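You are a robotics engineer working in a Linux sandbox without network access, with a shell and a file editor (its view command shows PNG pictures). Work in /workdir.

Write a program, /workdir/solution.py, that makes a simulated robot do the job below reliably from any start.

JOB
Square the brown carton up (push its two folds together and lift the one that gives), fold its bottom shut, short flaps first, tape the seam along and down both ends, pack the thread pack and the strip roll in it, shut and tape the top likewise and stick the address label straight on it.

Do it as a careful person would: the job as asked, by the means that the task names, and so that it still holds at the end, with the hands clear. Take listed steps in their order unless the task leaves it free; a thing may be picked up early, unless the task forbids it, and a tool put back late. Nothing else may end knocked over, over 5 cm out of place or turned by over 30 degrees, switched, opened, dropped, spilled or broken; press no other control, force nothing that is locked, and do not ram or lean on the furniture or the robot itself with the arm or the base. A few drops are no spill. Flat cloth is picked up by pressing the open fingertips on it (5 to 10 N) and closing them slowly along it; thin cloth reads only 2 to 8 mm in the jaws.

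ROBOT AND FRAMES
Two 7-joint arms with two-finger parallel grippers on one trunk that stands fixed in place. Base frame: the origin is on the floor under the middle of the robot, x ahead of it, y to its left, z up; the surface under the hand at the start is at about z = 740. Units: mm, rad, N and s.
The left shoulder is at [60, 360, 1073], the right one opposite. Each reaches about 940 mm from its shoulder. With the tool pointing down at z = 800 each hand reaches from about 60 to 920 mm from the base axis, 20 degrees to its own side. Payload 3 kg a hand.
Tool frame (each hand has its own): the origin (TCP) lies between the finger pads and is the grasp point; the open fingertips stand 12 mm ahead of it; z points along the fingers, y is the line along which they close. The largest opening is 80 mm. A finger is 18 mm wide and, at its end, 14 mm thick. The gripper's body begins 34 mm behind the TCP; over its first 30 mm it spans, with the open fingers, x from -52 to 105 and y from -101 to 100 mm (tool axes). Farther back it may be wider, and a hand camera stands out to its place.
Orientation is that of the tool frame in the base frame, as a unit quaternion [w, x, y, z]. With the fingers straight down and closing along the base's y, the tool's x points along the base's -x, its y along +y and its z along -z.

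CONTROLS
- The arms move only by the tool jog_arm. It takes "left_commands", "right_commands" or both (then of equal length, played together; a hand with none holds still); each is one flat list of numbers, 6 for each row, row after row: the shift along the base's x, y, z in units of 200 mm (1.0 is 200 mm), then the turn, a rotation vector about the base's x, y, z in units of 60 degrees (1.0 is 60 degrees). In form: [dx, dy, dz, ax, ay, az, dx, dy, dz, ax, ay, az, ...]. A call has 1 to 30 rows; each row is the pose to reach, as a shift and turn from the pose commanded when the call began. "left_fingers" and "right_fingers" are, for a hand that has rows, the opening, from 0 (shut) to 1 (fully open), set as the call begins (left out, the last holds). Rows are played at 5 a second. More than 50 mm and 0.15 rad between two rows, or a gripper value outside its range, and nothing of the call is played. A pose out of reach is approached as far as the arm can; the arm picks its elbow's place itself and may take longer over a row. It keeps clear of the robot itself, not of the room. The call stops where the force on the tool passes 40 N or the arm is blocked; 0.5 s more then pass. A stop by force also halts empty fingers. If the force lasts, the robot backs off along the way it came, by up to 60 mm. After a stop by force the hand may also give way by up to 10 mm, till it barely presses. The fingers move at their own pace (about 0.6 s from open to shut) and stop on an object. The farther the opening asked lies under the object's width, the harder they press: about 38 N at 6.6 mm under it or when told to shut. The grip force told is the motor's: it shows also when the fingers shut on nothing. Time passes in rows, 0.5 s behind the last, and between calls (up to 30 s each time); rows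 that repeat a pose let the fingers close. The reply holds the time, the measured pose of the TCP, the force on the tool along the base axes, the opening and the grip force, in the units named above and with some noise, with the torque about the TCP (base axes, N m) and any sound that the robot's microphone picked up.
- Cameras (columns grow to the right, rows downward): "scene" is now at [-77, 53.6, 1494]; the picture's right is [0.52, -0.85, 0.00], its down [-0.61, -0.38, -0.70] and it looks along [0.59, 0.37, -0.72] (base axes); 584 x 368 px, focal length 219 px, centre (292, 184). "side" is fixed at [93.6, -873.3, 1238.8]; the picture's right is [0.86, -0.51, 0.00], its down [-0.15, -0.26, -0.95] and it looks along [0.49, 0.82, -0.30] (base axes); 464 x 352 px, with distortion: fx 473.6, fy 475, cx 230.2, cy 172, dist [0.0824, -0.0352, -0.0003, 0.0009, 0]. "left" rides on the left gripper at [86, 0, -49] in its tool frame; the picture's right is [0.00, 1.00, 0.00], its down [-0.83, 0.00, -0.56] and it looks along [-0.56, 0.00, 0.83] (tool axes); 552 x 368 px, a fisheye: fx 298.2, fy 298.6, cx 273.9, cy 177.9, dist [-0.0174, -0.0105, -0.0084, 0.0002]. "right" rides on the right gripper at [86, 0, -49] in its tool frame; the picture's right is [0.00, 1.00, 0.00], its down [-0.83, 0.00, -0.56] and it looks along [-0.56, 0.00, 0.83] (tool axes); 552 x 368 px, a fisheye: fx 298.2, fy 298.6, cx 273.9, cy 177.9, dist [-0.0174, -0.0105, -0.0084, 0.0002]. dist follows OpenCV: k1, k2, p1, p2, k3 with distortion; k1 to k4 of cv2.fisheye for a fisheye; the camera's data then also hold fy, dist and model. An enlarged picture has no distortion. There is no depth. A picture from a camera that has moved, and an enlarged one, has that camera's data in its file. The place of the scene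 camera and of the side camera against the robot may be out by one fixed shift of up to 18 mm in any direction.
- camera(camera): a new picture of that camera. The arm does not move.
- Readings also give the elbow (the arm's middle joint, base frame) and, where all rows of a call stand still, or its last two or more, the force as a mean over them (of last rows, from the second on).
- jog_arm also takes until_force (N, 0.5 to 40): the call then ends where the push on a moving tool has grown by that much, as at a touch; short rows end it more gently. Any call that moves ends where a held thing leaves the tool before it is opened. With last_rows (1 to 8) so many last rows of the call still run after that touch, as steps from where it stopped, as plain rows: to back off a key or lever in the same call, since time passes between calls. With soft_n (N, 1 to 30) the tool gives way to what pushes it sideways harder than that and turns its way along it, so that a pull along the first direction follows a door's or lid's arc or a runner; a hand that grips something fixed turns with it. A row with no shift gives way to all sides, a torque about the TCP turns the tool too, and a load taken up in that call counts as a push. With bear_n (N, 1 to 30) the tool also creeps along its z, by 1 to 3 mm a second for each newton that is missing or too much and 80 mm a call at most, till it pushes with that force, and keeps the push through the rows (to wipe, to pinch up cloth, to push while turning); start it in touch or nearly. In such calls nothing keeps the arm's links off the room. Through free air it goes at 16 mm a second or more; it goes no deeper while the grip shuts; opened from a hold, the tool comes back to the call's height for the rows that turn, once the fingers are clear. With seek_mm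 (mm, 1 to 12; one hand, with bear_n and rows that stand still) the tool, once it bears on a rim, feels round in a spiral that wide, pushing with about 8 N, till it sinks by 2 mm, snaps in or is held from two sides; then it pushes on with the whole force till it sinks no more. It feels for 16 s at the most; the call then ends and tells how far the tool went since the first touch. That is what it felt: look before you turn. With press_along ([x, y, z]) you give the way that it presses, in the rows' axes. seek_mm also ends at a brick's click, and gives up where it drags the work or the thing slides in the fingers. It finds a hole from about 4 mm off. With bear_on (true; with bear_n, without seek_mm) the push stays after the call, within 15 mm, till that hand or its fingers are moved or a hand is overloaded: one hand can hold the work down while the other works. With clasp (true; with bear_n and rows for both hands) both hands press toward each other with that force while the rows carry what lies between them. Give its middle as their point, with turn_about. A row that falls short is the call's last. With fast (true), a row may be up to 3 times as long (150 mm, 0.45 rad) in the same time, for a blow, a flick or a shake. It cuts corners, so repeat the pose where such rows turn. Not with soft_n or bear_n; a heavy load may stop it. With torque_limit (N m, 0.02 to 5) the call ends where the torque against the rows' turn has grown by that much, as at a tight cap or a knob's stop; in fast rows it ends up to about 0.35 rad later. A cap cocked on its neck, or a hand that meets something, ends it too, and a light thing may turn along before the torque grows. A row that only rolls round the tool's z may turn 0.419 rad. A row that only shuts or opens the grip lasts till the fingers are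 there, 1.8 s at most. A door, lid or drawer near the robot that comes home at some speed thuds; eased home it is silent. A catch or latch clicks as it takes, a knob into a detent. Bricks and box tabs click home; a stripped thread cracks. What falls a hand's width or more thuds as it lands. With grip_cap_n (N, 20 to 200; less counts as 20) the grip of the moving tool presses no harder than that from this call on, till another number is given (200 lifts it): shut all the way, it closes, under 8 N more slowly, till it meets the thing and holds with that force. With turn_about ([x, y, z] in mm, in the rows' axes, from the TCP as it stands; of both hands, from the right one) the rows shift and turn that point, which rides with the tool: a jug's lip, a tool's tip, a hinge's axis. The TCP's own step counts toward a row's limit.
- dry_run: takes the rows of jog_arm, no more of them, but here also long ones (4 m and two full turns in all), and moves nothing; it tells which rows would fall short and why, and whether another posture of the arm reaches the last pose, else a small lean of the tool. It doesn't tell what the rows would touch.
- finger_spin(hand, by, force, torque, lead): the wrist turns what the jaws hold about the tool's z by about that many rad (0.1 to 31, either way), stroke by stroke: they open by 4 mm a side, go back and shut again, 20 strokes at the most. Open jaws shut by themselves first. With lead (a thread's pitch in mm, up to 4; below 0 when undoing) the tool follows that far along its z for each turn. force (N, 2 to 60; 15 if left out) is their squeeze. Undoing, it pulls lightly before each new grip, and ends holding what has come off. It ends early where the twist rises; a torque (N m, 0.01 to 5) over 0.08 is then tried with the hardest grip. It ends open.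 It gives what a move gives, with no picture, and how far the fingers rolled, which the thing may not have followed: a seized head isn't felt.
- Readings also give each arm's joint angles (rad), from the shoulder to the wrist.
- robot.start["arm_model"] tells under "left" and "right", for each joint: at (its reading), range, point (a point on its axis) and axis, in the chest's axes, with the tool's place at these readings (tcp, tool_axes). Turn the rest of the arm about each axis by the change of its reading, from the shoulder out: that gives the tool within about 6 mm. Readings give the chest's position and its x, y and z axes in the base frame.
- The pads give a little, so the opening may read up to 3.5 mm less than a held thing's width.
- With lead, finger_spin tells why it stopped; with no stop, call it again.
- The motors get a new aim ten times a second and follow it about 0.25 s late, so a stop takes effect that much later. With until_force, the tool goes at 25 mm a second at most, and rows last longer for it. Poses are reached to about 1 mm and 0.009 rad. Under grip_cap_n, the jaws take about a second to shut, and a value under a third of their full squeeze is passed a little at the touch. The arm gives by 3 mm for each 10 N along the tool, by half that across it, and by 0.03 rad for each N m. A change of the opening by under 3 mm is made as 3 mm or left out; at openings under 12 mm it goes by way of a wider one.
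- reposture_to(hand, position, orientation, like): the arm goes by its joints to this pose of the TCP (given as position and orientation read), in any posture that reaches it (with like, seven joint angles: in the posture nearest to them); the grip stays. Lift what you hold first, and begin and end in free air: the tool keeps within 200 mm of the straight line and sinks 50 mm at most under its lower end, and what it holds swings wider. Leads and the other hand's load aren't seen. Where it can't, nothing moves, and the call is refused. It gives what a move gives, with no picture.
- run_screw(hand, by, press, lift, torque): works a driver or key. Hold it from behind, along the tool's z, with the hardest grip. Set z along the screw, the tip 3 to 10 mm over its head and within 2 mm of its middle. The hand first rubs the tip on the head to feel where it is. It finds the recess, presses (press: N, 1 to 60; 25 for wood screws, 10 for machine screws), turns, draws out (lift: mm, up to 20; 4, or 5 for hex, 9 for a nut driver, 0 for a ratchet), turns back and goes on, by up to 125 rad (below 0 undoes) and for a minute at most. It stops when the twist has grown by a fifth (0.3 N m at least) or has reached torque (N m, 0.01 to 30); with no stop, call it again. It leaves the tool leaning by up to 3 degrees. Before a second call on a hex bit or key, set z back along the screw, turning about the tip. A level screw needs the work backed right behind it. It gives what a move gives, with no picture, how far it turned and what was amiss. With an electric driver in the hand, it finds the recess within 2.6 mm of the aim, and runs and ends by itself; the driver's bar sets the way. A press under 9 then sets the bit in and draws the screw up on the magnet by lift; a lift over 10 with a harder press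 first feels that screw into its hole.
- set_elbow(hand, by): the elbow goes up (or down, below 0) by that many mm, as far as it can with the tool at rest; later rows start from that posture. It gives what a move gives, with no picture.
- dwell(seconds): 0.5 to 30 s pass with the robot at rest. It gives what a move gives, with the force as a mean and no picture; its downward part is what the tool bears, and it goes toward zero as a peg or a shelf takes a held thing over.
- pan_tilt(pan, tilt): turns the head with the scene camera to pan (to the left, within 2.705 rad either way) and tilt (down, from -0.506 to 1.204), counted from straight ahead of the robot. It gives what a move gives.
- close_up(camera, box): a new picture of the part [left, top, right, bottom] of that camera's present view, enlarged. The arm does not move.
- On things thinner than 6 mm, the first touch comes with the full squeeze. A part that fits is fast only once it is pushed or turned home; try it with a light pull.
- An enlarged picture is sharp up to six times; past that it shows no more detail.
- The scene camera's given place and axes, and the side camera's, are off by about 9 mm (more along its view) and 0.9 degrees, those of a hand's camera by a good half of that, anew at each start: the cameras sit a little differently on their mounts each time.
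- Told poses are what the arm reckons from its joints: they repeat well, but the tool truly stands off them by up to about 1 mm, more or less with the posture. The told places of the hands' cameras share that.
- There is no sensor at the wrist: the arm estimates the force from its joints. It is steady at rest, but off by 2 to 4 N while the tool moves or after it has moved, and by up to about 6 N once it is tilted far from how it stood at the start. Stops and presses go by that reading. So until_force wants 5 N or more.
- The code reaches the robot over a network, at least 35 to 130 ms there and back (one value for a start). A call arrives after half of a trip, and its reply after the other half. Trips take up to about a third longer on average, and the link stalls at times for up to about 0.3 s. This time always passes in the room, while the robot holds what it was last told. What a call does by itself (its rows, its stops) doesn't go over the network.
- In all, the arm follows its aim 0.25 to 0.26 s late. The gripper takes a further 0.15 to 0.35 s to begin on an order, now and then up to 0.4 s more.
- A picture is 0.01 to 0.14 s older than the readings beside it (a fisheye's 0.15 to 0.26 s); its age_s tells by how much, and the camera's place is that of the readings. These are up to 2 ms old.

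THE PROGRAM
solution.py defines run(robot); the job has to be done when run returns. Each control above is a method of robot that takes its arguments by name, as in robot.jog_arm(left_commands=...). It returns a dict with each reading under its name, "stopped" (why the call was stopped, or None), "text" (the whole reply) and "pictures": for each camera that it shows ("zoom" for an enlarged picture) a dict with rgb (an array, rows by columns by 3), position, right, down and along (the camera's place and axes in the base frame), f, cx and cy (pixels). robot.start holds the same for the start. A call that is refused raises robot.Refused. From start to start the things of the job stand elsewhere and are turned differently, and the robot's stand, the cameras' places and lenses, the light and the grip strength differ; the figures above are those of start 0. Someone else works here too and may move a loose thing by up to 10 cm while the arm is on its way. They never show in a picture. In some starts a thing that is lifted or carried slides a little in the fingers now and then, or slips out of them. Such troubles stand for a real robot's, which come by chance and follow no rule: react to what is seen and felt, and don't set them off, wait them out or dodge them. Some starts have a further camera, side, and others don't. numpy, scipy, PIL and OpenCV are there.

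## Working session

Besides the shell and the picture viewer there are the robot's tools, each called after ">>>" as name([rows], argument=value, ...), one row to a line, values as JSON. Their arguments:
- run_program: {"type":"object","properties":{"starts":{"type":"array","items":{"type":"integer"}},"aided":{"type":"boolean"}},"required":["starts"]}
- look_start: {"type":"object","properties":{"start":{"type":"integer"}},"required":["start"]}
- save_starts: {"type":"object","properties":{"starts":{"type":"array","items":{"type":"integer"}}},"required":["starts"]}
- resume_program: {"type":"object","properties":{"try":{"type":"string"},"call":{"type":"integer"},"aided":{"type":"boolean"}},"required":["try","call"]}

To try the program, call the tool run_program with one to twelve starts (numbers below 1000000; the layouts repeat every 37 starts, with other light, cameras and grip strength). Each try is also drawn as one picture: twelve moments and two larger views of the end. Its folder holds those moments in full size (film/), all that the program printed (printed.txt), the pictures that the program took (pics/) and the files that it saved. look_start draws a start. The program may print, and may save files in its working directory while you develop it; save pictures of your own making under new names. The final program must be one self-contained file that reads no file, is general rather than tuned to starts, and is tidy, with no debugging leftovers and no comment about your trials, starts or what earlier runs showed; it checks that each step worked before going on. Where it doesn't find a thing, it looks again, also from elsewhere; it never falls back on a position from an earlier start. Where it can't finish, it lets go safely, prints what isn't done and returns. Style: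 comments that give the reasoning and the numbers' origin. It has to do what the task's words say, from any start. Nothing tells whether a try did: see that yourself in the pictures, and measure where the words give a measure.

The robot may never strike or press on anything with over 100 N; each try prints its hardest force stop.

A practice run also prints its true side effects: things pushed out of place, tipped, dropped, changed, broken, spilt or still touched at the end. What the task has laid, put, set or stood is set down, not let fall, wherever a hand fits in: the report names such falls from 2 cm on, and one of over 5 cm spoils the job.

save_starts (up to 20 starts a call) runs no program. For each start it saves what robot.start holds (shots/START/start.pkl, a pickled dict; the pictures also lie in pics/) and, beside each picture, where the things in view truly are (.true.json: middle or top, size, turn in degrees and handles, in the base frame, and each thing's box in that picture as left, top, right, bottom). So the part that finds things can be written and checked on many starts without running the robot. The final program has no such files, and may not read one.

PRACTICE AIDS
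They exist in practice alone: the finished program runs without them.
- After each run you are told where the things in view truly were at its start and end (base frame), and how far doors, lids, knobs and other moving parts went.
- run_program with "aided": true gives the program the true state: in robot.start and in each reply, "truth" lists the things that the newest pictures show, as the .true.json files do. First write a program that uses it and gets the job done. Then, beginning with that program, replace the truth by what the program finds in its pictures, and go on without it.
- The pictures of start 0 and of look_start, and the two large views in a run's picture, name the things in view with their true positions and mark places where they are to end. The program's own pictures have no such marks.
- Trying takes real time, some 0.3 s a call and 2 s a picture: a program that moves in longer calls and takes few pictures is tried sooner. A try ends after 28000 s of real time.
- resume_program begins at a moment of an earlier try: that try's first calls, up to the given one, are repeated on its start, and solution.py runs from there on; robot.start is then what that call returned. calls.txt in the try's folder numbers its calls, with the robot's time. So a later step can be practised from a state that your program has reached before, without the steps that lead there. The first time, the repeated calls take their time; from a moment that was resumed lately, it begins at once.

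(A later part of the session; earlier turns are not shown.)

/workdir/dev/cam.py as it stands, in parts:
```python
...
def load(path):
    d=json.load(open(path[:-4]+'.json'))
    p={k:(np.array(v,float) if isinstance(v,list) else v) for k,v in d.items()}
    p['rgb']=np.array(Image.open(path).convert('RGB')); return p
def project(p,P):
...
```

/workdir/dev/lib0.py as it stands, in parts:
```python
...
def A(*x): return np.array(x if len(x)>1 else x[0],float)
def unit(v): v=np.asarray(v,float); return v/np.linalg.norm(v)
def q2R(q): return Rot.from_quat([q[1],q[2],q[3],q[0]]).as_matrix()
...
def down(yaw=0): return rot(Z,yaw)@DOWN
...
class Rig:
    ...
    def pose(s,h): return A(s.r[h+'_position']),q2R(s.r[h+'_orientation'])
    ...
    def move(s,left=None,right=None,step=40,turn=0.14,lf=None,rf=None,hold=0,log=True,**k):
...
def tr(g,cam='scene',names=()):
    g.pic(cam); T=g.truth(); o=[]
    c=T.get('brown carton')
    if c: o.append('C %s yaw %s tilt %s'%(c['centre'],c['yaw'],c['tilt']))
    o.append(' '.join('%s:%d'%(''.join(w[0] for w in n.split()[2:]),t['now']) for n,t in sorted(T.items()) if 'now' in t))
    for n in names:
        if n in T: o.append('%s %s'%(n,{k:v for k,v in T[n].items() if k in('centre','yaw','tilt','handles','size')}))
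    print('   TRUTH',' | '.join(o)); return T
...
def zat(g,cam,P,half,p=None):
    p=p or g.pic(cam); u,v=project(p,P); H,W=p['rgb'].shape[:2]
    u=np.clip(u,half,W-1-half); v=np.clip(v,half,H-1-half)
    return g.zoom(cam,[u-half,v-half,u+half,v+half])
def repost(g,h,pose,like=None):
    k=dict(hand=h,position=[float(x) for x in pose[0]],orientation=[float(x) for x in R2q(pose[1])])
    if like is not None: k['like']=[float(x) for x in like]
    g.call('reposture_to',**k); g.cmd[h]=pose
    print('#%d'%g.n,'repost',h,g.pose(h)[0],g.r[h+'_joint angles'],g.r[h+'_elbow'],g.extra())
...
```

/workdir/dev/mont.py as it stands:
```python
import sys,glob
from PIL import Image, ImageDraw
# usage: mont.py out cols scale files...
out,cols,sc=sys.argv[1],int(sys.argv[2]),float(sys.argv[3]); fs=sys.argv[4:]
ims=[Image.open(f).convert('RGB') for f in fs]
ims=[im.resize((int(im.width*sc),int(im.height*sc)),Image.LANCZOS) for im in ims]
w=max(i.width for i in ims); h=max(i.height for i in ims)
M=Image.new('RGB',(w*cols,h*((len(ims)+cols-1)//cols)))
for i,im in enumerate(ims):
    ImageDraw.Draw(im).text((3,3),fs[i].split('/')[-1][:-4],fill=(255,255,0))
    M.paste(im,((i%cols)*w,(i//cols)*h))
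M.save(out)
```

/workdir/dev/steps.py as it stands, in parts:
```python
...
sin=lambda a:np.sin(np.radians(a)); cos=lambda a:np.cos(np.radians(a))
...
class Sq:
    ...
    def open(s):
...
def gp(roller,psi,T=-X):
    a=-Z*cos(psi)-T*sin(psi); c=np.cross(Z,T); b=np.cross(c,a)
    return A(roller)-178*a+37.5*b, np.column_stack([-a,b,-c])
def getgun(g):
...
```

>>> resume_program(try="036_start5", call=146, aided=true)

```text
start 5: the program ran to its end; ended at 266 s after 34 calls; force stops 0; side effects: swap carton back bottom is still touched; swap carton front bottom is still touched; swap gun is still touched; picture: runs/040_start5/film.png
truly, at the start (base frame, mm): brown carton middle [635.0, 34.0, 742.0], turned -87.0 degrees; thread pack middle [660.0, 242.0, 765.0], turned -135.0 degrees; brown carton inside top [595.0, 32.0, 813.0], turned -87.0 degrees; strip roll middle [649.0, 352.0, 765.0], turned -31.0 degrees; address label middle [835.0, 250.0, 815.0], turned -98.0 degrees; brown carton back wall middle [643.0, -106.0, 751.0], turned to 178.0 degrees (shut 90.0, open 0.0); brown carton right wall middle [644.0, -136.0, 744.0], turned to 2.0 degrees (shut 90.0, open 0.0); brown carton back bottom flap middle [562.0, -111.0, 751.0], turned to 0.0 degrees (shut 90.0, open 0.0); brown carton back top flap middle [724.0, -101.0, 751.0], turned to 0.0 degrees (shut 90.0, open 0.0); brown carton right bottom flap middle [567.0, -140.0, 744.0], turned to -0.0 degrees (shut 90.0, open 0.0); brown carton right top flap middle [722.0, -132.0, 744.0], turned to -0.0 degrees (shut 90.0, open 0.0); brown carton front bottom flap middle [554.0, 29.0, 742.0], turned to 0.0 degrees (shut 90.0, open 0.0); brown carton front top flap middle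 [716.0, 38.0, 742.0], turned to 0.0 degrees (shut 90.0, open 0.0); brown carton left wall middle [633.0, 64.0, 748.0], turned to 2.0 degrees (shut 90.0, open 0.0); brown carton left bottom flap middle [556.0, 59.0, 748.0], turned to 0.0 degrees (shut 90.0, open 0.0); brown carton left top flap middle [710.0, 68.0, 748.0], turned to 0.0 degrees (shut 90.0, open 0.0)
truly, at the end (base frame, mm): brown carton middle [522.0, 69.0, 857.0], turned -180.0 degrees; thread pack middle [660.0, 242.0, 765.0], turned -135.0 degrees; brown carton inside top [523.0, -2.0, 896.0], turned -180.0 degrees; strip roll middle [649.0, 352.0, 765.0], turned -31.0 degrees; address label middle [835.0, 250.0, 815.0], turned -98.0 degrees; brown carton right bottom flap middle [455.0, -3.0, 895.0], turned to 94.6 degrees (shut 90.0, open 0.0); red tape gun middle [705.0, -3.0, 1015.0], turned 179.0 degrees; brown carton right wall middle [420.0, -3.0, 856.0], turned to 88.9 degrees (shut 90.0, open 0.0); brown carton back bottom flap middle [520.0, -39.0, 902.0], turned to 90.6 degrees (shut 90.0, open 0.0); brown carton front bottom flap middle [522.0, 34.0, 902.0], turned to 90.7 degrees (shut 90.0, open 0.0); brown carton back wall middle [521.0, -74.0, 857.0], turned to 91.1 degrees (shut 90.0, open 0.0); brown carton left bottom flap middle [588.0, -2.0, 894.0], turned to 97.5 degrees (shut 90.0, open 0.0); brown carton right top flap middle [420.0, -3.0, 779.0], turned to -0.0 degrees (shut 90.0, open 0.0); brown carton back top flap middle [521.0, -74.0, 775.0], turned to 1.0 degrees (shut 90.0, open 0.0); brown carton left wall middle [623.0, -2.0, 857.0], turned to 88.9 degrees (shut 90.0, open 0.0); brown carton left top flap middle [623.0, -2.0, 779.0], turned to 0.1 degrees (shut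 90.0, open 0.0)
truly, parts that move: brown carton back wall turns from 90 (shut) to 0 (open) degrees: 178 at the start, 91.1 to 178 on the way, 91.1 at the end; brown carton right wall turns from 90 (shut) to 0 (open) degrees: 2 at the start, 2 to 88.9 on the way, 88.9 at the end; brown carton back bottom flap turns from 90 (shut) to 0 (open) degrees: 0 at the start, 0 to 90.6 on the way, 90.6 at the end; brown carton back top flap turns from 90 (shut) to 0 (open) degrees: 0 at the start, 0 to 1 on the way, 1 at the end; brown carton right bottom flap turns from 90 (shut) to 0 (open) degrees: -0 at the start, -0 to 94.6 on the way, 94.6 at the end; brown carton right top flap turns from 90 (shut) to 0 (open) degrees: -0 at the start, -0 to -0 on the way, -0 at the end; brown carton front bottom flap turns from 90 (shut) to 0 (open) degrees: 0 at the start, 0 to 90.7 on the way, 90.7 at the end; brown carton front top flap turns from 90 (shut) to 0 (open) degrees: 0 at the start, 0 to 0 on the way, 0 at the end
les': [[569.0, -476.0, 769.0]]}
#3 repost right [ 615.1 -443.7  920.2] [-1.042, 0.4, 0.913, 2.152, -0.447, 0.787, -0.456] [202.1, -472.9, 1344.7] 
#6 229.5 r [ 614.3 -443.9  770.2] err [-0.6 -0.   0.2] F [0.8 0.4 2.1] op 22.1 ey -511.9 
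#7 232.9 r [ 614.6 -443.2 1070.3] err [-0.3  0.7  0.3] F [ 0.5 -0.5 -2. ] op 22.1 ey -396.0 
#8 repost right [ 779.2 -199.7 1104.8] [0.23, 0.756, -0.452, 1.368, 1.792, 1.819, 1.513] [332.1, -333.0, 1251.9] 
#9 239.8 r [ 779.    -1.5 1084.6] err [-0.2  0.5 -0.9] F [-0.4 -0.2 -1.2] op 22.1 ey -262.0 
#10 241.4 r [769.7  -2.7 995.2] err [ 0.5 -0.7 -0.3] F [-1.6 -0.1 -2. ] op 22.1 ey -255.1 
#11 242.4 l [455.4  -1.9 916.1] err [ 0.4 -0.9  7.1] F [-1.6  1.8 14.9] op 58.9 ey 276.1 
RESUME 11
#12 244.9 r [753.4  -1.9 995.2] err [ 0.2  0.1 -0.3] F [ 0.5 -0.7 -2.7] op 22.1 ey -253.9 
#13 246.5 r [746.8  -2.3 995.7] err [-0.4 -0.3  0.2] F [ 1.5 -1.7 -2.3] op 22.1 ey -254.0 
#14 248.3 r [741.9  -2.4 995.2] err [ 0.7 -0.4 -0.3] F [ 0.3  0.2 -2.9] op 22.1 ey -254.0 
#15 249.9 r [737.2  -2.8 996.1] err [ 2.  -0.8  0.6] F [ 7.4  0.  -1.7] op 22.1 ey -254.2 
#16 251.5 r [731.1  -3.  996. ] err [ 1.9 -1.   0.5] F [ 9.  -0.3 -2.1] op 22.5 ey -253.7 
   TRUTH C [523.0, 70.0, 856.0] yaw -180.0 tilt 90 | bbf:90 btf:0 bw:91 fbf:90 lbf:97 ltf:0 lw:88 rbf:94 rtf:0 rw:88 | red tape gun {'centre': [734.0, -2.0, 955.0], 'size': [307.0, 125.0, 58.0], 'yaw': 179.0, 'tilt': 90, 'handles': [[751.0, -2.0, 1049.0]]}
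#20 253.7 r [ 731.3   -3.2 1015.7] err [ 2.1 -1.2  0.2] F [ 5.2  0.2 -3.4] op 22.5 ey -252.9 heard: rip
#21 255.5 r [ 731.6   -3.4 1036. ] err [ 2.4 -1.4  0.5] F [ 4.9 -0.6 -2.9] op 22.5 ey -256.2 heard: rip
#22 256.9 r [ 731.2   -3.2 1046. ] err [ 2.  -1.2  0.5] F [ 3.7 -1.3 -4. ] op 22.5 ey -257.1 heard: rip
#25 258.6 r [ 732.3   -2.9 1051.6] err [ 1.1 -0.9  0.1] F [ 5.2  0.6 -3.9] op 22.5 ey -257.9 
#26 260.0 r [ 731.3   -3.  1055.8] err [ 2.1 -1.   0.3] F [ 6.5 -0.9 -2.9] op 22.5 ey -258.0 
#27 261.6 r [ 721.5   -3.5 1056.5] err [ 2.3 -1.5  1. ] F [ 7.7  0.3 -2.6] op 23.6 ey -258.9 
#28 263.4 r [ 707.2   -3.6 1056.6] err [ 3.  -1.6  1.1] F [ 9.8 -0.4 -3.1] op 25.3 ey -261.1 
#29 265.3 r [ 693.    -4.4 1057.4] err [ 3.8 -2.4  1.9] F [ 9.8  1.5 -3.3] op 27.1 ey -263.1 heard: rip
   TRUTH C [522.0, 69.0, 857.0] yaw -180.0 tilt 90 | bbf:90 btf:1 bw:91 fbf:90 lbf:97 ltf:0 lw:88 rbf:94 rtf:0 rw:88 | red tape gun {'centre': [705.0, -3.0, 1015.0], 'size': [307.0, 125.0, 58.0], 'yaw': 179.0, 'tilt': 90, 'handles': [[700.0, -3.0, 1110.0]]}
RESUME 34
```

```bash
cd /workdir; head -16 runs/040_start5/printed.txt; python3 dev/mont.py dev/m.png 3 1.1 $(ls runs/040_start5/pics/*zoom.png | tail -3) $(ls runs/040_start5/pics/*.png | tail -2)
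```

```text
   TRUTH C [523.0, 70.0, 856.0] yaw -180.0 tilt 90 | bbf:89 btf:0 bw:91 fbf:89 lbf:97 ltf:0 lw:88 rbf:94 rtf:0 rw:88 | red tape gun {'centre': [636.0, -409.0, 769.0], 'size': [307.0, 125.0, 58.0], 'yaw': 35.0, 'tilt': 0, 'handles': [[569.0, -476.0, 769.0]]}
#3 repost right [ 615.1 -443.7  920.2] [-1.042, 0.4, 0.913, 2.152, -0.447, 0.787, -0.456] [202.1, -472.9, 1344.7] 
#6 229.5 r [ 614.3 -443.9  770.2] err [-0.6 -0.   0.2] F [0.8 0.4 2.1] op 22.1 ey -511.9 
#7 232.9 r [ 614.6 -443.2 1070.3] err [-0.3  0.7  0.3] F [ 0.5 -0.5 -2. ] op 22.1 ey -396.0 
#8 repost right [ 779.2 -199.7 1104.8] [0.23, 0.756, -0.452, 1.368, 1.792, 1.819, 1.513] [332.1, -333.0, 1251.9] 
#9 239.8 r [ 779.    -1.5 1084.6] err [-0.2  0.5 -0.9] F [-0.4 -0.2 -1.2] op 22.1 ey -262.0 
#10 241.4 r [769.7  -2.7 995.2] err [ 0.5 -0.7 -0.3] F [-1.6 -0.1 -2. ] op 22.1 ey -255.1 
#11 242.4 l [455.4  -1.9 916.1] err [ 0.4 -0.9  7.1] F [-1.6  1.8 14.9] op 58.9 ey 276.1 
RESUME 11
#12 244.9 r [753.4  -1.9 995.2] err [ 0.2  0.1 -0.3] F [ 0.5 -0.7 -2.7] op 22.1 ey -253.9 
#13 246.5 r [746.8  -2.3 995.7] err [-0.4 -0.3  0.2] F [ 1.5 -1.7 -2.3] op 22.1 ey -254.0 
#14 248.3 r [741.9  -2.4 995.2] err [ 0.7 -0.4 -0.3] F [ 0.3  0.2 -2.9] op 22.1 ey -254.0 
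#15 249.9 r [737.2  -2.8 996.1] err [ 2.  -0.8  0.6] F [ 7.4  0.  -1.7] op 22.1 ey -254.2 
#16 251.5 r [731.1  -3.  996. ] err [ 1.9 -1.   0.5] F [ 9.  -0.3 -2.1] op 22.5 ey -253.7 
   TRUTH C [523.0, 70.0, 856.0] yaw -180.0 tilt 90 | bbf:90 btf:0 bw:91 fbf:90 lbf:97 ltf:0 lw:88 rbf:94 rtf:0 rw:88 | red tape gun {'centre': [734.0, -2.0, 955.0], 'size': [307.0, 125.0, 58.0], 'yaw': 179.0, 'tilt': 90, 'handles': [[751.0, -2.0, 1049.0]]}
#20 253.7 r [ 731.3   -3.2 1015.7] err [ 2.1 -1.2  0.2] F [ 5.2  0.2 -3.4] op 22.5 ey -252.9 heard: rip
```

View /workdir/dev/m.png

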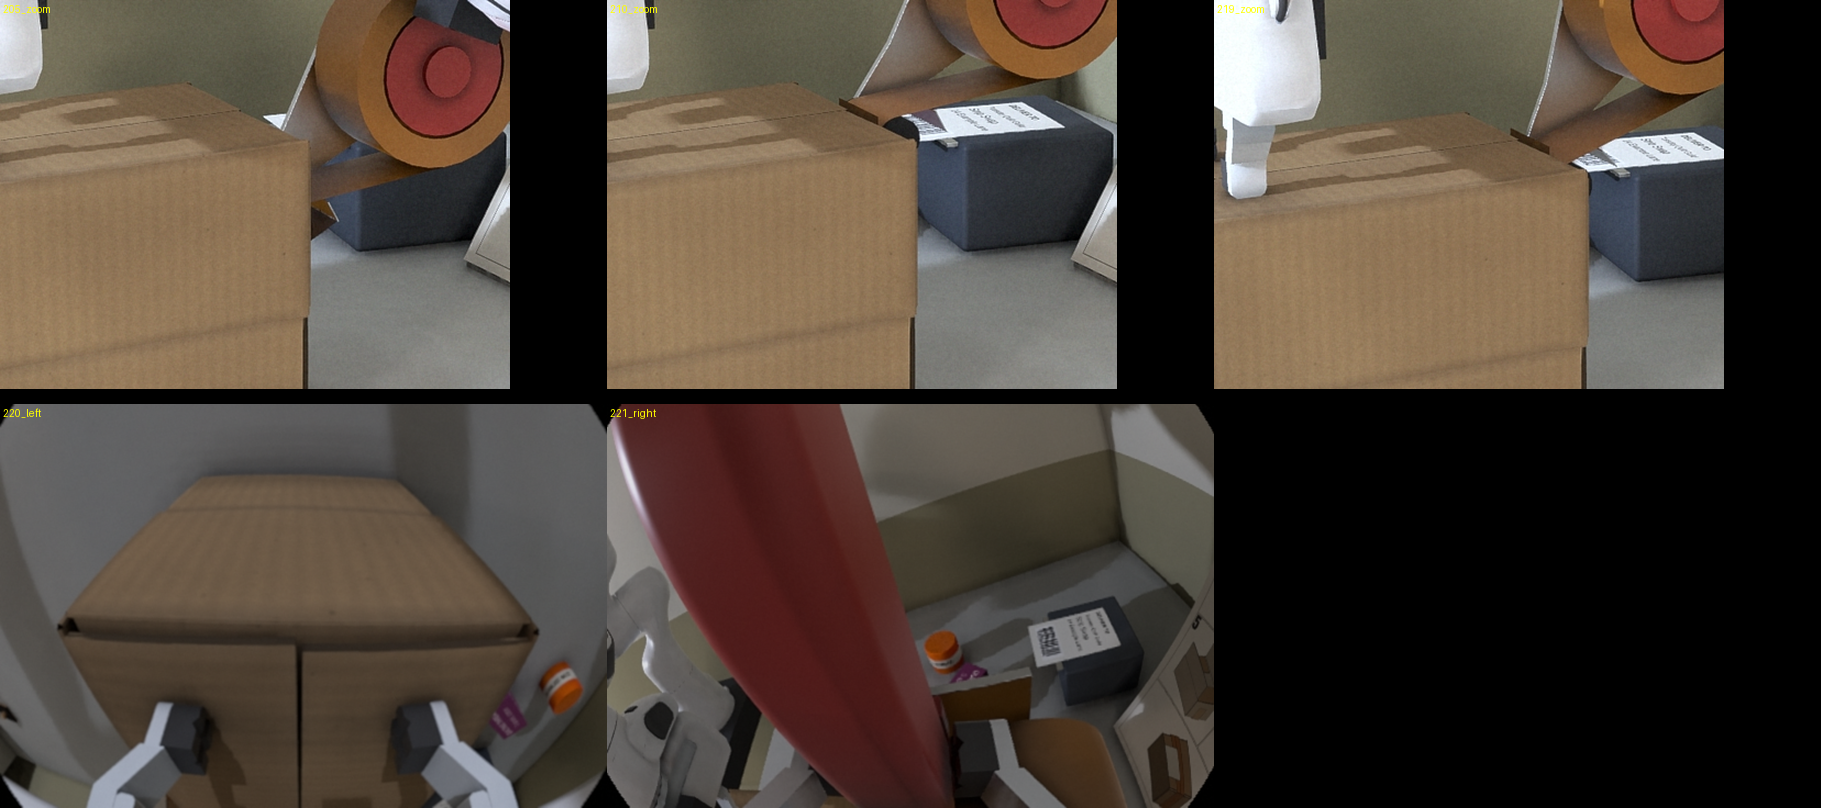

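```bash
cd /workdir; cat >> dev/steps.py <<'E'
def gpf(roller,psi,n,f,T=-X):
    """pose to command so that the roller stands at `roller` while the carton pushes it with f along n"""
    p,R=gp(roller,psi,T); F=f*unit(n); tau=np.cross(A(roller)-p,F)/1000
    return p-0.22*F, Rot.from_rotvec(-0.03*tau).as_matrix()@R
def rol(g):
    p,R=g.pose('right'); r=p+R@A(-178,-37.5,0); print('     roller',r,'psi %.1f'%np.degrees(np.arctan2(-R[0,0],R[2,0])),'tau',g.r['right_torque']); return r
E
cat > solution.py <<'E'
import sys,time; sys.path.insert(0,'/workdir/dev')
from steps import *
def run(robot):
    g=Rig(robot)
    try:
        g.cmd['left']=(A(455,-1,911),down(0))
        getgun(g)
        repost(g,'right',gp((670,-200,960),-25),[0.45,1.0,-0.4,1.3,2,1.57,1.4])
        g.move(right=gp((670,-2,940),-25),log=False)
        g.move(right=gp((645,-2,850),-25),step=20,log=False); g.move(left=((455,-1,909),None),hold=1,log=False)
        xf=623.5; xn=418; zt=904; y=-2; f=6
        g.move(right=gpf((xf+12,y,850),-25,X,f),step=3,hold=3); rol(g)
        g.move(right=gpf((xf+12,y,zt),-25,X,f),step=5,hold=1); rol(g)
        for t in(30,60,90):
            n=A(cos(t),0,sin(t)); g.move(right=gpf(A(xf,y,zt)+12*n,-25+t/9,n,f+t/45),step=3,hold=1); rol(g)
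        g.move(right=gpf((xf-45,y,zt+12),-12,Z,8),step=5,hold=1); rol(g)
        tr(g,'side',names=['red tape gun']); zat(g,'side',A(600,0,890),45)
        g.move(left=((455,-1,935),None),step=5); tr(g)
        g.move(left=[((455,0,1000),None),((455,230,1030),None)],log=False); tr(g)
        g.move(right=gpf((520,y,zt+12),12,Z,10),step=6,hold=1); rol(g); zat(g,'side',A(560,0,890),60); tr(g)
        print('RESUME',g.n)
    except Fail as e: print('FAIL',e)
E
```

```text
(no output)
```

>>> resume_program(try="036_start5", call=146, aided=true)

```text
start 5: the program ran to its end; ended at 267 s after 28 calls; force stops 0; side effects: swap gun is still touched; picture: runs/041_start5/film.png
truly, at the start (base frame, mm): brown carton middle [635.0, 34.0, 742.0], turned -87.0 degrees; thread pack middle [660.0, 242.0, 765.0], turned -135.0 degrees; brown carton inside top [595.0, 32.0, 813.0], turned -87.0 degrees; strip roll middle [649.0, 352.0, 765.0], turned -31.0 degrees; address label middle [835.0, 250.0, 815.0], turned -98.0 degrees; brown carton back wall middle [643.0, -106.0, 751.0], turned to 178.0 degrees (shut 90.0, open 0.0); brown carton right wall middle [644.0, -136.0, 744.0], turned to 2.0 degrees (shut 90.0, open 0.0); brown carton back bottom flap middle [562.0, -111.0, 751.0], turned to 0.0 degrees (shut 90.0, open 0.0); brown carton back top flap middle [724.0, -101.0, 751.0], turned to 0.0 degrees (shut 90.0, open 0.0); brown carton right bottom flap middle [567.0, -140.0, 744.0], turned to -0.0 degrees (shut 90.0, open 0.0); brown carton right top flap middle [722.0, -132.0, 744.0], turned to -0.0 degrees (shut 90.0, open 0.0); brown carton front bottom flap middle [554.0, 29.0, 742.0], turned to 0.0 degrees (shut 90.0, open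 0.0); brown carton front top flap middle [716.0, 38.0, 742.0], turned to 0.0 degrees (shut 90.0, open 0.0); brown carton left wall middle [633.0, 64.0, 748.0], turned to 2.0 degrees (shut 90.0, open 0.0); brown carton left bottom flap middle [556.0, 59.0, 748.0], turned to 0.0 degrees (shut 90.0, open 0.0); brown carton left top flap middle [710.0, 68.0, 748.0], turned to 0.0 degrees (shut 90.0, open 0.0)
truly, at the end (base frame, mm): brown carton middle [523.0, 70.0, 856.0], turned -180.0 degrees; thread pack middle [660.0, 242.0, 765.0], turned -135.0 degrees; brown carton inside top [523.0, -2.0, 896.0], turned -180.0 degrees; strip roll middle [649.0, 352.0, 765.0], turned -31.0 degrees; address label middle [835.0, 250.0, 815.0], turned -98.0 degrees; red tape gun middle [544.0, 0.0, 1064.0], turned 1.0 degrees; brown carton front bottom flap middle [523.0, 34.0, 902.0], turned to 90.7 degrees (shut 90.0, open 0.0); brown carton back bottom flap middle [521.0, -38.0, 902.0], turned to 90.7 degrees (shut 90.0, open 0.0); brown carton right bottom flap middle [456.0, -3.0, 895.0], turned to 95.3 degrees (shut 90.0, open 0.0); brown carton left bottom flap middle [589.0, -2.0, 894.0], turned to 97.5 degrees (shut 90.0, open 0.0); brown carton back wall middle [521.0, -74.0, 856.0], turned to 91.1 degrees (shut 90.0, open 0.0); brown carton right wall middle [420.0, -3.0, 856.0], turned to 88.9 degrees (shut 90.0, open 0.0); brown carton left wall middle [624.0, -2.0, 856.0], turned to 88.9 degrees (shut 90.0, open 0.0); brown carton front top flap middle [523.0, 69.0, 775.0], turned to 0.2 degrees (shut 90.0, open 0.0); brown carton back top flap middle [521.0, -74.0, 775.0], turned to 0.8 degrees (shut 90.0, open 0.0); brown carton right top flap middle [420.0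, -2.0, 779.0], turned to -0.0 degrees (shut 90.0, open 0.0)
truly, parts that move: brown carton back wall turns from 90 (shut) to 0 (open) degrees: 178 at the start, 91.1 to 178 on the way, 91.1 at the end; brown carton right wall turns from 90 (shut) to 0 (open) degrees: 2 at the start, 2 to 88.9 on the way, 88.9 at the end; brown carton back bottom flap turns from 90 (shut) to 0 (open) degrees: 0 at the start, 0 to 90.7 on the way, 90.7 at the end; brown carton back top flap turns from 90 (shut) to 0 (open) degrees: 0 at the start, 0 to 1 on the way, 0.8 at the end; brown carton right bottom flap turns from 90 (shut) to 0 (open) degrees: -0 at the start, -0 to 95.3 on the way, 95.3 at the end; brown carton right top flap turns from 90 (shut) to 0 (open) degrees: -0 at the start, -0 to -0 on the way, -0 at the end; brown carton front bottom flap turns from 90 (shut) to 0 (open) degrees: 0 at the start, 0 to 90.7 on the way, 90.7 at the end; brown carton front top flap turns from 90 (shut) to 0 (open) degrees: 0 at the start, 0 to 0.2 on the way, 0.2 at the end
6.0] yaw -180.0 tilt 90 | bbf:89 btf:0 bw:91 fbf:89 lbf:97 ltf:0 lw:88 rbf:94 rtf:0 rw:88 | red tape gun {'centre': [636.0, -409.0, 769.0], 'size': [307.0, 125.0, 58.0], 'yaw': 35.0, 'tilt': 0, 'handles': [[569.0, -476.0, 769.0]]}
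#3 repost right [ 614.7 -444.6  920.7] [-1.045, 0.396, 0.915, 2.154, -0.443, 0.787, -0.461] [201.1, -472.9, 1344.7] 
#6 229.4 r [ 614.4 -444.2  770.2] err [-0.5 -0.3  0.2] F [-2.1 -1.1  7.6] op 22.1 ey -511.9 
#7 232.7 r [ 614.7 -444.  1070.1] err [-0.2 -0.1  0.1] F [ 1.1  0.  -2.1] op 22.1 ey -398.0 
#8 repost right [ 779.2 -200.  1105.5] [0.239, 0.757, -0.464, 1.368, 1.798, 1.824, 1.515] [332.1, -332.0, 1251.9] 
#12 244.3 r [744.6  -2.3 995.6] err [ 1.2 -0.3  0.1] F [ 3.9 -0.7 -3.3] op 22.1 ey -254.1 
     roller [633.7  -2.1 851.4] psi -25.7 tau [-0.04, -0.41, 0.13]
#13 247.3 r [ 743.8   -2.4 1050.3] err [ 0.4 -0.4  0.8] F [ 2.7  1.2 -2.8] op 22.1 ey -256.0 
     roller [631.9  -2.  906.9] psi -26.1 tau [0.13, -0.25, 0.07]
#14 249.3 r [ 732.7   -1.9 1060.4] err [-0.5  0.1 -0.4] F [ 1.1  0.6 -2.9] op 22.1 ey -257.0 
     roller [629.8  -2.1 910.4] psi -22.6 tau [-0.01, 0.07, 0.21]
#15 251.3 r [ 720.1   -1.7 1070.4] err [-0.2  0.3  0.2] F [ 0.6  0.9 -2.9] op 22.1 ey -259.0 
     roller [627.7  -2.  913.7] psi -18.6 tau [0.1, 0.08, 0.09]
#16 253.3 r [ 705.5   -1.9 1076.5] err [-0.3  0.1  0. ] F [-1.   1.2 -2.7] op 22.1 ey -260.8 
     roller [626.2  -1.9 912.8] psi -14.0 tau [-0.01, 0.14, 0.02]
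#17 256.4 r [ 652.    -1.7 1083.3] err [-0.2  0.3  2.7] F [1.1 0.5 4.2] op 22.1 ey -272.1 heard: rip, rip
     roller [579.2  -2.7 916.6] psi -11.7 tau [0.09, 0.46, 0.18]
   TRUTH C [523.0, 69.0, 856.0] yaw -180.0 tilt 90 | bbf:90 btf:1 bw:91 fbf:90 lbf:97 ltf:0 lw:88 rbf:95 rtf:0 rw:88 | red tape gun {'centre': [662.0, 0.0, 1043.0], 'size': [307.0, 125.0, 58.0], 'yaw': -180.0, 'tilt': 90, 'handles': [[664.0, 0.0, 1139.0]]}
#21 258.6 l [454.7  -0.8 935.1] err [-0.3  0.2  0.1] F [ 0.7 -0.2  0.4] op 60.0 ey 281.8 
   TRUTH C [523.0, 69.0, 856.0] yaw -180.0 tilt 90 | bbf:90 btf:0 bw:91 fbf:90 lbf:97 ltf:0 lw:88 rbf:95 rtf:0 rw:88
   TRUTH C [523.0, 69.0, 856.0] yaw -180.0 tilt 90 | bbf:90 btf:0 bw:91 fbf:90 lbf:97 ltf:0 lw:88 rbf:95 rtf:0 rw:88
#25 266.5 r [ 519.7   -2.  1097. ] err [0.  0.  1.3] F [-0.4  1.   5.8] op 22.1 ey -317.9 heard: rip, rip, rip
     roller [519.3  -2.2 915.1] psi 11.8 tau [0.03, 0.11, -0.04]
   TRUTH C [523.0, 70.0, 856.0] yaw -180.0 tilt 90 | bbf:90 btf:0 bw:91 fbf:90 ftf:0 lbf:97 lw:88 rbf:95 rtf:0 rw:88
RESUME 28
```

```bash
cd /workdir; python3 dev/mont.py dev/m.png 3 1.1 $(ls runs/041_start5/pics/*zoom.png | tail -2) $(ls runs/041_start5/pics/*.png | tail -1)
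```

```text
(no output)
```

View /workdir/dev/m.png

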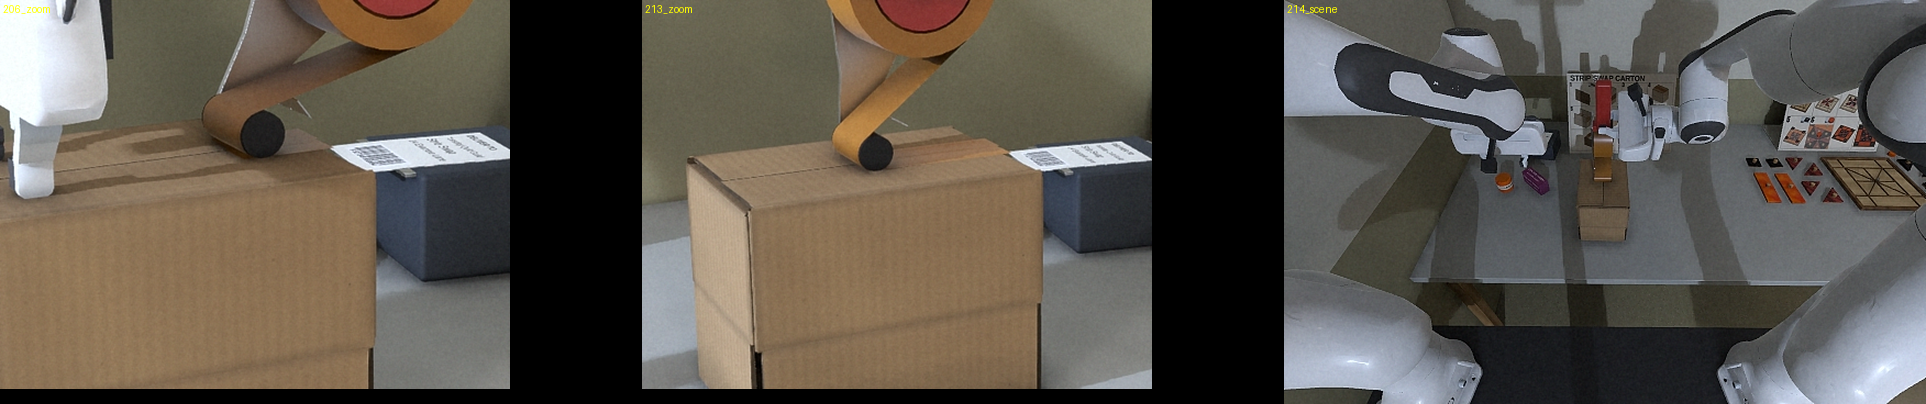

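```bash
cd /workdir; tail -1 runs/041_start5/calls.txt; cat > solution.py <<'E'
import sys,time; sys.path.insert(0,'/workdir/dev')
from steps import *
def run(robot):
    g=Rig(robot)
    try:
        xf=621.5; xn=418; zt=903.5; y=-2; f=8
        g.cmd['right']=gpf((520,y,904+12),12,Z,10)
        g.move(right=gpf((435,y,zt+12),45,Z,10),step=6,hold=1); rol(g); tr(g)
        g.move(left=[((610,200,1000),None),((605,-1,980),None),((605,-1,930),None)],log=False)
        g.move(left=((605,-1,908),None),step=4,hold=1); tr(g)
        g.move(right=gpf((xn,y,zt+12),55,Z,f),step=4,hold=1); rol(g)
        for t in(60,30,0):
            n=A(-cos(t),0,sin(t)); g.move(right=gpf(A(xn,y,zt)+12*n,65-t/9,n,f),step=3,hold=1); rol(g)
        g.move(right=gpf((xn-12,y,zt-25),65,-X,f),step=5,hold=1); rol(g)
        g.move(right=gpf((xn-12,y,zt-55),65,-X,f),step=5,hold=1); rol(g); tr(g); zat(g,'side',A(400,0,870),60); zat(g,'scene',A(400,0,870),40)
        print('RESUME',g.n)
        for psi in(55,48,43,38):
            blade=27.5*sin(90-psi)-11*cos(90-psi)
            g.move(right=gpf((xn-max(12,blade),y,zt-55),psi,-X,f),step=4,hold=1); rol(g)
        zat(g,'side',A(400,0,870),60)
        g.move(right=gp((xn-35,y,zt-55),38),step=4,hold=1); rol(g); zat(g,'side',A(400,0,870),60)
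        g.move(right=gp((xn-70,y,zt-40),38),step=4,hold=1); rol(g); zat(g,'side',A(400,0,870),60); zat(g,'scene',A(400,0,870),40)
    except Fail as e: print('FAIL',e)
E
```

```text
174 266.8 s camera
```

>>> resume_program(try="041_start5", call=174, aided=true)

```text
start 5: the program ran to its end; ended at 308 s after 31 calls; force stops 1, the hardest at 42 N; side effects: swap carton back bottom is still touched; swap carton front bottom is still touched; swap gun is still touched; picture: runs/042_start5/film.png
truly, at the start (base frame, mm): brown carton middle [635.0, 34.0, 742.0], turned -87.0 degrees; thread pack middle [660.0, 242.0, 765.0], turned -135.0 degrees; brown carton inside top [595.0, 32.0, 813.0], turned -87.0 degrees; strip roll middle [649.0, 352.0, 765.0], turned -31.0 degrees; address label middle [835.0, 250.0, 815.0], turned -98.0 degrees; brown carton back wall middle [643.0, -106.0, 751.0], turned to 178.0 degrees (shut 90.0, open 0.0); brown carton right wall middle [644.0, -136.0, 744.0], turned to 2.0 degrees (shut 90.0, open 0.0); brown carton back bottom flap middle [562.0, -111.0, 751.0], turned to 0.0 degrees (shut 90.0, open 0.0); brown carton back top flap middle [724.0, -101.0, 751.0], turned to 0.0 degrees (shut 90.0, open 0.0); brown carton right bottom flap middle [567.0, -140.0, 744.0], turned to -0.0 degrees (shut 90.0, open 0.0); brown carton right top flap middle [722.0, -132.0, 744.0], turned to -0.0 degrees (shut 90.0, open 0.0); brown carton front bottom flap middle [554.0, 29.0, 742.0], turned to 0.0 degrees (shut 90.0, open 0.0); brown carton front top flap middle [716.0, 38.0, 742.0], turned to 0.0 degrees (shut 90.0, open 0.0); brown carton left wall middle [633.0, 64.0, 748.0], turned to 2.0 degrees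 (shut 90.0, open 0.0); brown carton left bottom flap middle [556.0, 59.0, 748.0], turned to 0.0 degrees (shut 90.0, open 0.0); brown carton left top flap middle [710.0, 68.0, 748.0], turned to 0.0 degrees (shut 90.0, open 0.0)
truly, at the end (base frame, mm): brown carton middle [552.0, 70.0, 856.0], turned -177.0 degrees; thread pack middle [660.0, 242.0, 765.0], turned -135.0 degrees; brown carton inside top [556.0, -1.0, 896.0], turned -177.0 degrees; strip roll middle [649.0, 352.0, 765.0], turned -31.0 degrees; address label middle [835.0, 250.0, 815.0], turned -98.0 degrees; brown carton left bottom flap middle [621.0, 3.0, 894.0], turned to 97.5 degrees (shut 90.0, open 0.0); red tape gun middle [301.0, -2.0, 1010.0], turned -2.0 degrees; brown carton front bottom flap middle [554.0, 35.0, 902.0], turned to 90.7 degrees (shut 90.0, open 0.0); brown carton back bottom flap middle [556.0, -38.0, 902.0], turned to 90.7 degrees (shut 90.0, open 0.0); brown carton left wall middle [657.0, 4.0, 856.0], turned to 89.0 degrees (shut 90.0, open 0.0); brown carton back wall middle [558.0, -73.0, 856.0], turned to 91.0 degrees (shut 90.0, open 0.0); brown carton right bottom flap middle [489.0, -6.0, 894.0], turned to 96.6 degrees (shut 90.0, open 0.0); brown carton left top flap middle [657.0, 4.0, 779.0], turned to 0.1 degrees (shut 90.0, open 0.0); brown carton back top flap middle [558.0, -73.0, 775.0], turned to 0.1 degrees (shut 90.0, open 0.0); brown carton front top flap middle [552.0, 70.0, 775.0], turned to 0.0 degrees (shut 90.0, open 0.0); brown carton right wall middle [453.0, -7.0, 856.0], turned to 89.0 degrees (shut 90.0, open 0.0)
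truly, parts that move: brown carton back wall turns from 90 (shut) to 0 (open) degrees: 178 at the start, 91 to 178 on the way, 91 at the end; brown carton right wall turns from 90 (shut) to 0 (open) degrees: 2 at the start, 2 to 89 on the way, 89 at the end; brown carton back bottom flap turns from 90 (shut) to 0 (open) degrees: 0 at the start, 0 to 90.7 on the way, 90.7 at the end; brown carton back top flap turns from 90 (shut) to 0 (open) degrees: 0 at the start, 0 to 1.7 on the way, 0.1 at the end; brown carton right bottom flap turns from 90 (shut) to 0 (open) degrees: -0 at the start, -0 to 96.9 on the way, 96.6 at the end; brown carton right top flap turns from 90 (shut) to 0 (open) degrees: -0 at the start, -0 to -0 on the way, -0 at the end; brown carton front bottom flap turns from 90 (shut) to 0 (open) degrees: 0 at the start, 0 to 90.7 on the way, 90.7 at the end; brown carton front top flap turns from 90 (shut) to 0 (open) degrees: 0 at the start, -0.4 to 0 on the way, 0 at the end
 tau [0.1, 0.01, 0.11]
   TRUTH C [523.0, 70.0, 856.0] yaw -180.0 tilt 90 | bbf:90 btf:0 bw:91 fbf:90 lbf:97 ltf:0 lw:88 rbf:95 rtf:0 rw:88
#5 280.1 l [605.6  -2.7 916. ] err [ 0.6 -1.7  8. ] F [-3.7  4.1 14.8] op 60.0 ey 248.9 
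   TRUTH C [523.0, 69.0, 856.0] yaw -180.0 tilt 90 | bbf:90 btf:1 bw:91 fbf:90 lbf:97 ltf:0 lw:88 rbf:95 rtf:0 rw:88
#7 283.4 r [ 292.9   -1.7 1046.2] err [-0.8  0.3 -0.4] F [-0.6  1.  -1.7] op 22.1 ey -397.0 
     roller [411.2  -1.5 908. ] psi 52.5 tau [-0.02, 0.32, 0.25]
#8 285.4 r [ 280.4   -2.3 1037.7] err [-0.7 -0.3 -0. ] F [-0.8  0.6 -4.1] op 22.1 ey -395.9 
     roller [410.3  -1.8 910.4] psi 57.5 tau [0.16, 0.34, 0.09]
#9 287.4 r [ 269.7   -2.2 1026.5] err [-0.6 -0.2  0.4] F [ 0.1  1.  -4.1] op 22.1 ey -392.1 
     roller [409.6  -1.6 910.3] psi 62.2 tau [0.14, 0.27, 0.23]
#10 289.5 r [ 261.5   -2.4 1013.2] err [-0.8 -0.4  0.5] F [ 0.8  0.1 -1.1] op 22.1 ey -382.0 
     roller [409.2  -1.9 907. ] psi 66.2 tau [-0.23, 0.36, 0.27]
#11 291.3 r [256.3   0.1 993.4] err [-6.   2.1  5.7] F [-19.    0.3  14.6] op 22.9 ey -361.0 
     roller [409.    1.9 894.5] psi 69.0 tau [-0.01, -0.92, 0.01]
#12 293.3 r [256.2  -0.1 963.8] err [-6.1  1.9  6.1] F [-20.5  -0.2  13.9] op 26.2 ey -329.0 
     roller [411.4   0.8 868.9] psi 70.5 tau [0.05, -1.85, -0.12]
   TRUTH C [533.0, 69.0, 856.0] yaw -178.0 tilt 90 | bbf:90 btf:0 bw:91 fbf:90 lbf:97 ltf:0 lw:89 rbf:95 rtf:0 rw:89
RESUME 17
#18 296.6 r [277.1  -0.3 989.2] err [-6.4  1.7  7.9] F [-23.3  -2.6  22.6] op 26.4 ey -349.0 
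     roller [415.6   0.6 871.3] psi 61.5 tau [-0.37, -2.07, -0.54]
#19 298.6 r [ 293.8    0.7 1003.4] err [0. 0. 0.] F [ 1.2 -0.4 -2.1] op 22.8 ey -356.1 stopped in row 7 (right hand): the force on the tool passed its limit at 42 N (the readings are from after the stop)
     roller [419.1   1.2 871.5] psi 55.4 tau [-0.16, 0.32, 0.25]
#20 300.4 r [ 313.    -2.2 1004.7] err [-0.2 -0.2  0.4] F [-0.4 -0.5 -3.3] op 22.8 ey -351.2 
     roller [413.5  -1.9 853.1] psi 45.4 tau [-0.13, 0.29, 0.17]
#21 302.0 r [ 324.5   -2.6 1012.7] err [-0.3 -0.6  0.8] F [-2.6 -0.9 -3.5] op 22.8 ey -353.0 
     roller [411.4  -2.5 852.9] psi 40.4 tau [-0.01, 0.32, -0.11]
#24 304.2 r [ 302.4   -2.  1012.7] err [-0.6  0.   0.8] F [ 1.1  0.7 -3.6] op 22.6 ey -363.1 
     roller [382.9  -2.4 849.6] psi 38.2 tau [0.17, 0.31, 0.29]
#27 307.4 r [ 267.5   -2.2 1027.3] err [-0.5 -0.2  0.4] F [ 0.1  0.8 -2.8] op 22.6 ey -393.0 heard: snap
     roller [348.2  -2.7 864.3] psi 38.2 tau [0.05, 0.28, 0.14]
```

```bash
cd /workdir; head -14 runs/042_start5/printed.txt; python3 dev/mont.py dev/m.png 3 1.1 $(ls runs/042_start5/pics/*zoom.png | tail -6)
```

```text
#2 274.7 r [ 335.7   -2.2 1066.3] err [ 0.  -0.2  0.6] F [-0.5 -0.4 -0.3] op 22.1 ey -390.9 heard: rip, rip
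     roller [431.1  -2.6 911.4] psi 43.5 tau [0.1, 0.01, 0.11]
   TRUTH C [523.0, 70.0, 856.0] yaw -180.0 tilt 90 | bbf:90 btf:0 bw:91 fbf:90 lbf:97 ltf:0 lw:88 rbf:95 rtf:0 rw:88
#5 280.1 l [605.6  -2.7 916. ] err [ 0.6 -1.7  8. ] F [-3.7  4.1 14.8] op 60.0 ey 248.9 
   TRUTH C [523.0, 69.0, 856.0] yaw -180.0 tilt 90 | bbf:90 btf:1 bw:91 fbf:90 lbf:97 ltf:0 lw:88 rbf:95 rtf:0 rw:88
#7 283.4 r [ 292.9   -1.7 1046.2] err [-0.8  0.3 -0.4] F [-0.6  1.  -1.7] op 22.1 ey -397.0 
     roller [411.2  -1.5 908. ] psi 52.5 tau [-0.02, 0.32, 0.25]
#8 285.4 r [ 280.4   -2.3 1037.7] err [-0.7 -0.3 -0. ] F [-0.8  0.6 -4.1] op 22.1 ey -395.9 
     roller [410.3  -1.8 910.4] psi 57.5 tau [0.16, 0.34, 0.09]
#9 287.4 r [ 269.7   -2.2 1026.5] err [-0.6 -0.2  0.4] F [ 0.1  1.  -4.1] op 22.1 ey -392.1 
     roller [409.6  -1.6 910.3] psi 62.2 tau [0.14, 0.27, 0.23]
#10 289.5 r [ 261.5   -2.4 1013.2] err [-0.8 -0.4  0.5] F [ 0.8  0.1 -1.1] op 22.1 ey -382.0 
     roller [409.2  -1.9 907. ] psi 66.2 tau [-0.23, 0.36, 0.27]
#11 291.3 r [256.3   0.1 993.4] err [-6.   2.1  5.7] F [-19.    0.3  14.6] op 22.9 ey -361.0 
```

View /workdir/dev/m.png

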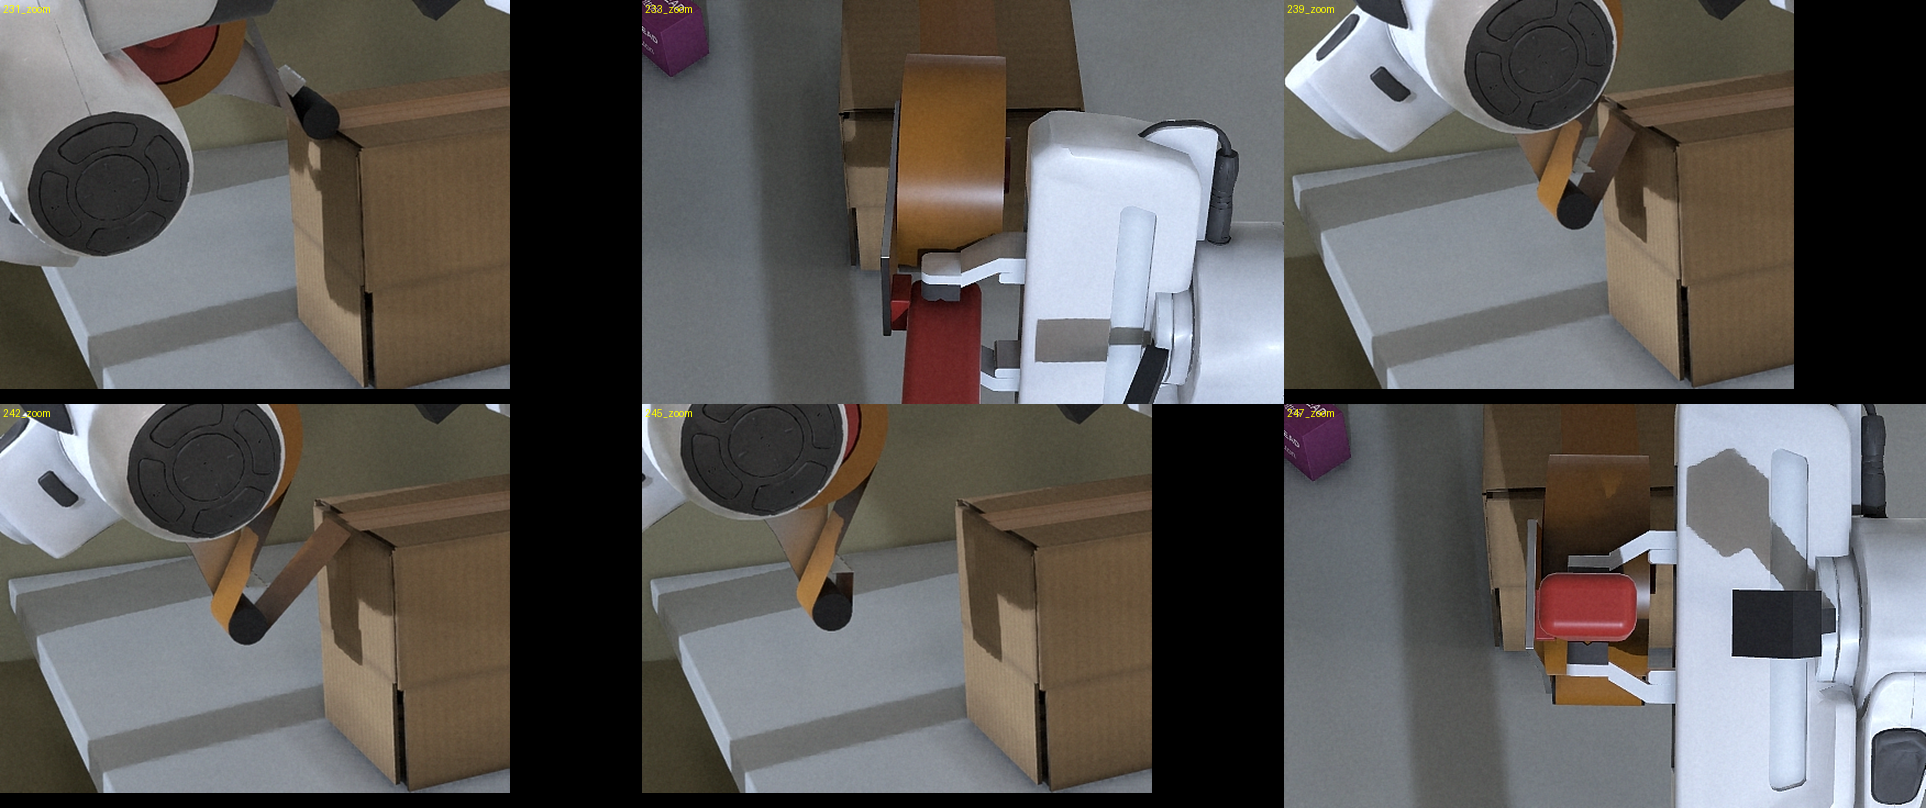

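```bash
cd /workdir/dev; cat > t3.py <<'E'
from lib0 import *
from cam import *
import json,glob
from PIL import Image
np.set_printoptions(precision=1,suppress=True)
ims=[]
for run,f,n in(('041','208',17),('041','213',25),('042','231',12),('042','239',21),('042','242',24),('042','245',27)):
    p=load(f'../runs/{run}_start5/pics/{f}_zoom.png')
    L=[json.loads(l) for l in open(f'../runs/{run}_start5/log.jsonl')]
    r=[l for l in L if l['n']==n][0]['r']; P=A(r['right_position']); R=q2R(r['right_orientation'])
    im=p['rgb'].copy()
    pts=[P+R@A(-178,-37.5,-25)+12*A(np.cos(t),0,np.sin(t)) for t in np.linspace(0,6.3,24)]
    for q in project(p,np.array(pts)): cv2.circle(im,tuple(int(v) for v in q),1,(0,255,0),-1)
    cx=522 if n not in(21,24,27) else 555
    if n in(17,25):
      for q in project(p,np.array([[x,y,903.75] for x in(419,623) for y in(-75.5,71.5)])): cv2.circle(im,tuple(int(v) for v in q),2,(255,0,0),-1)
    ims.append(im)
Image.fromarray(np.vstack([np.hstack(ims[:3]),np.hstack(ims[3:])])).resize((1810,915)).save('m.png')
E
python3 t3.py
```

```text
Traceback (most recent call last):
  File "/workdir/dev/t3.py", line 8, in <module>
    p=load(f'../runs/{run}_start5/pics/{f}_zoom.png')
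  File "/workdir/dev/cam.py", line 4, in load
    d=json.load(open(path[:-4]+'.json'))
                ~~~~^^^^^^^^^^^^^^^^^^^
FileNotFoundError: [Errno 2] No such file or directory: '../runs/041_start5/pics/208_zoom.json'
```

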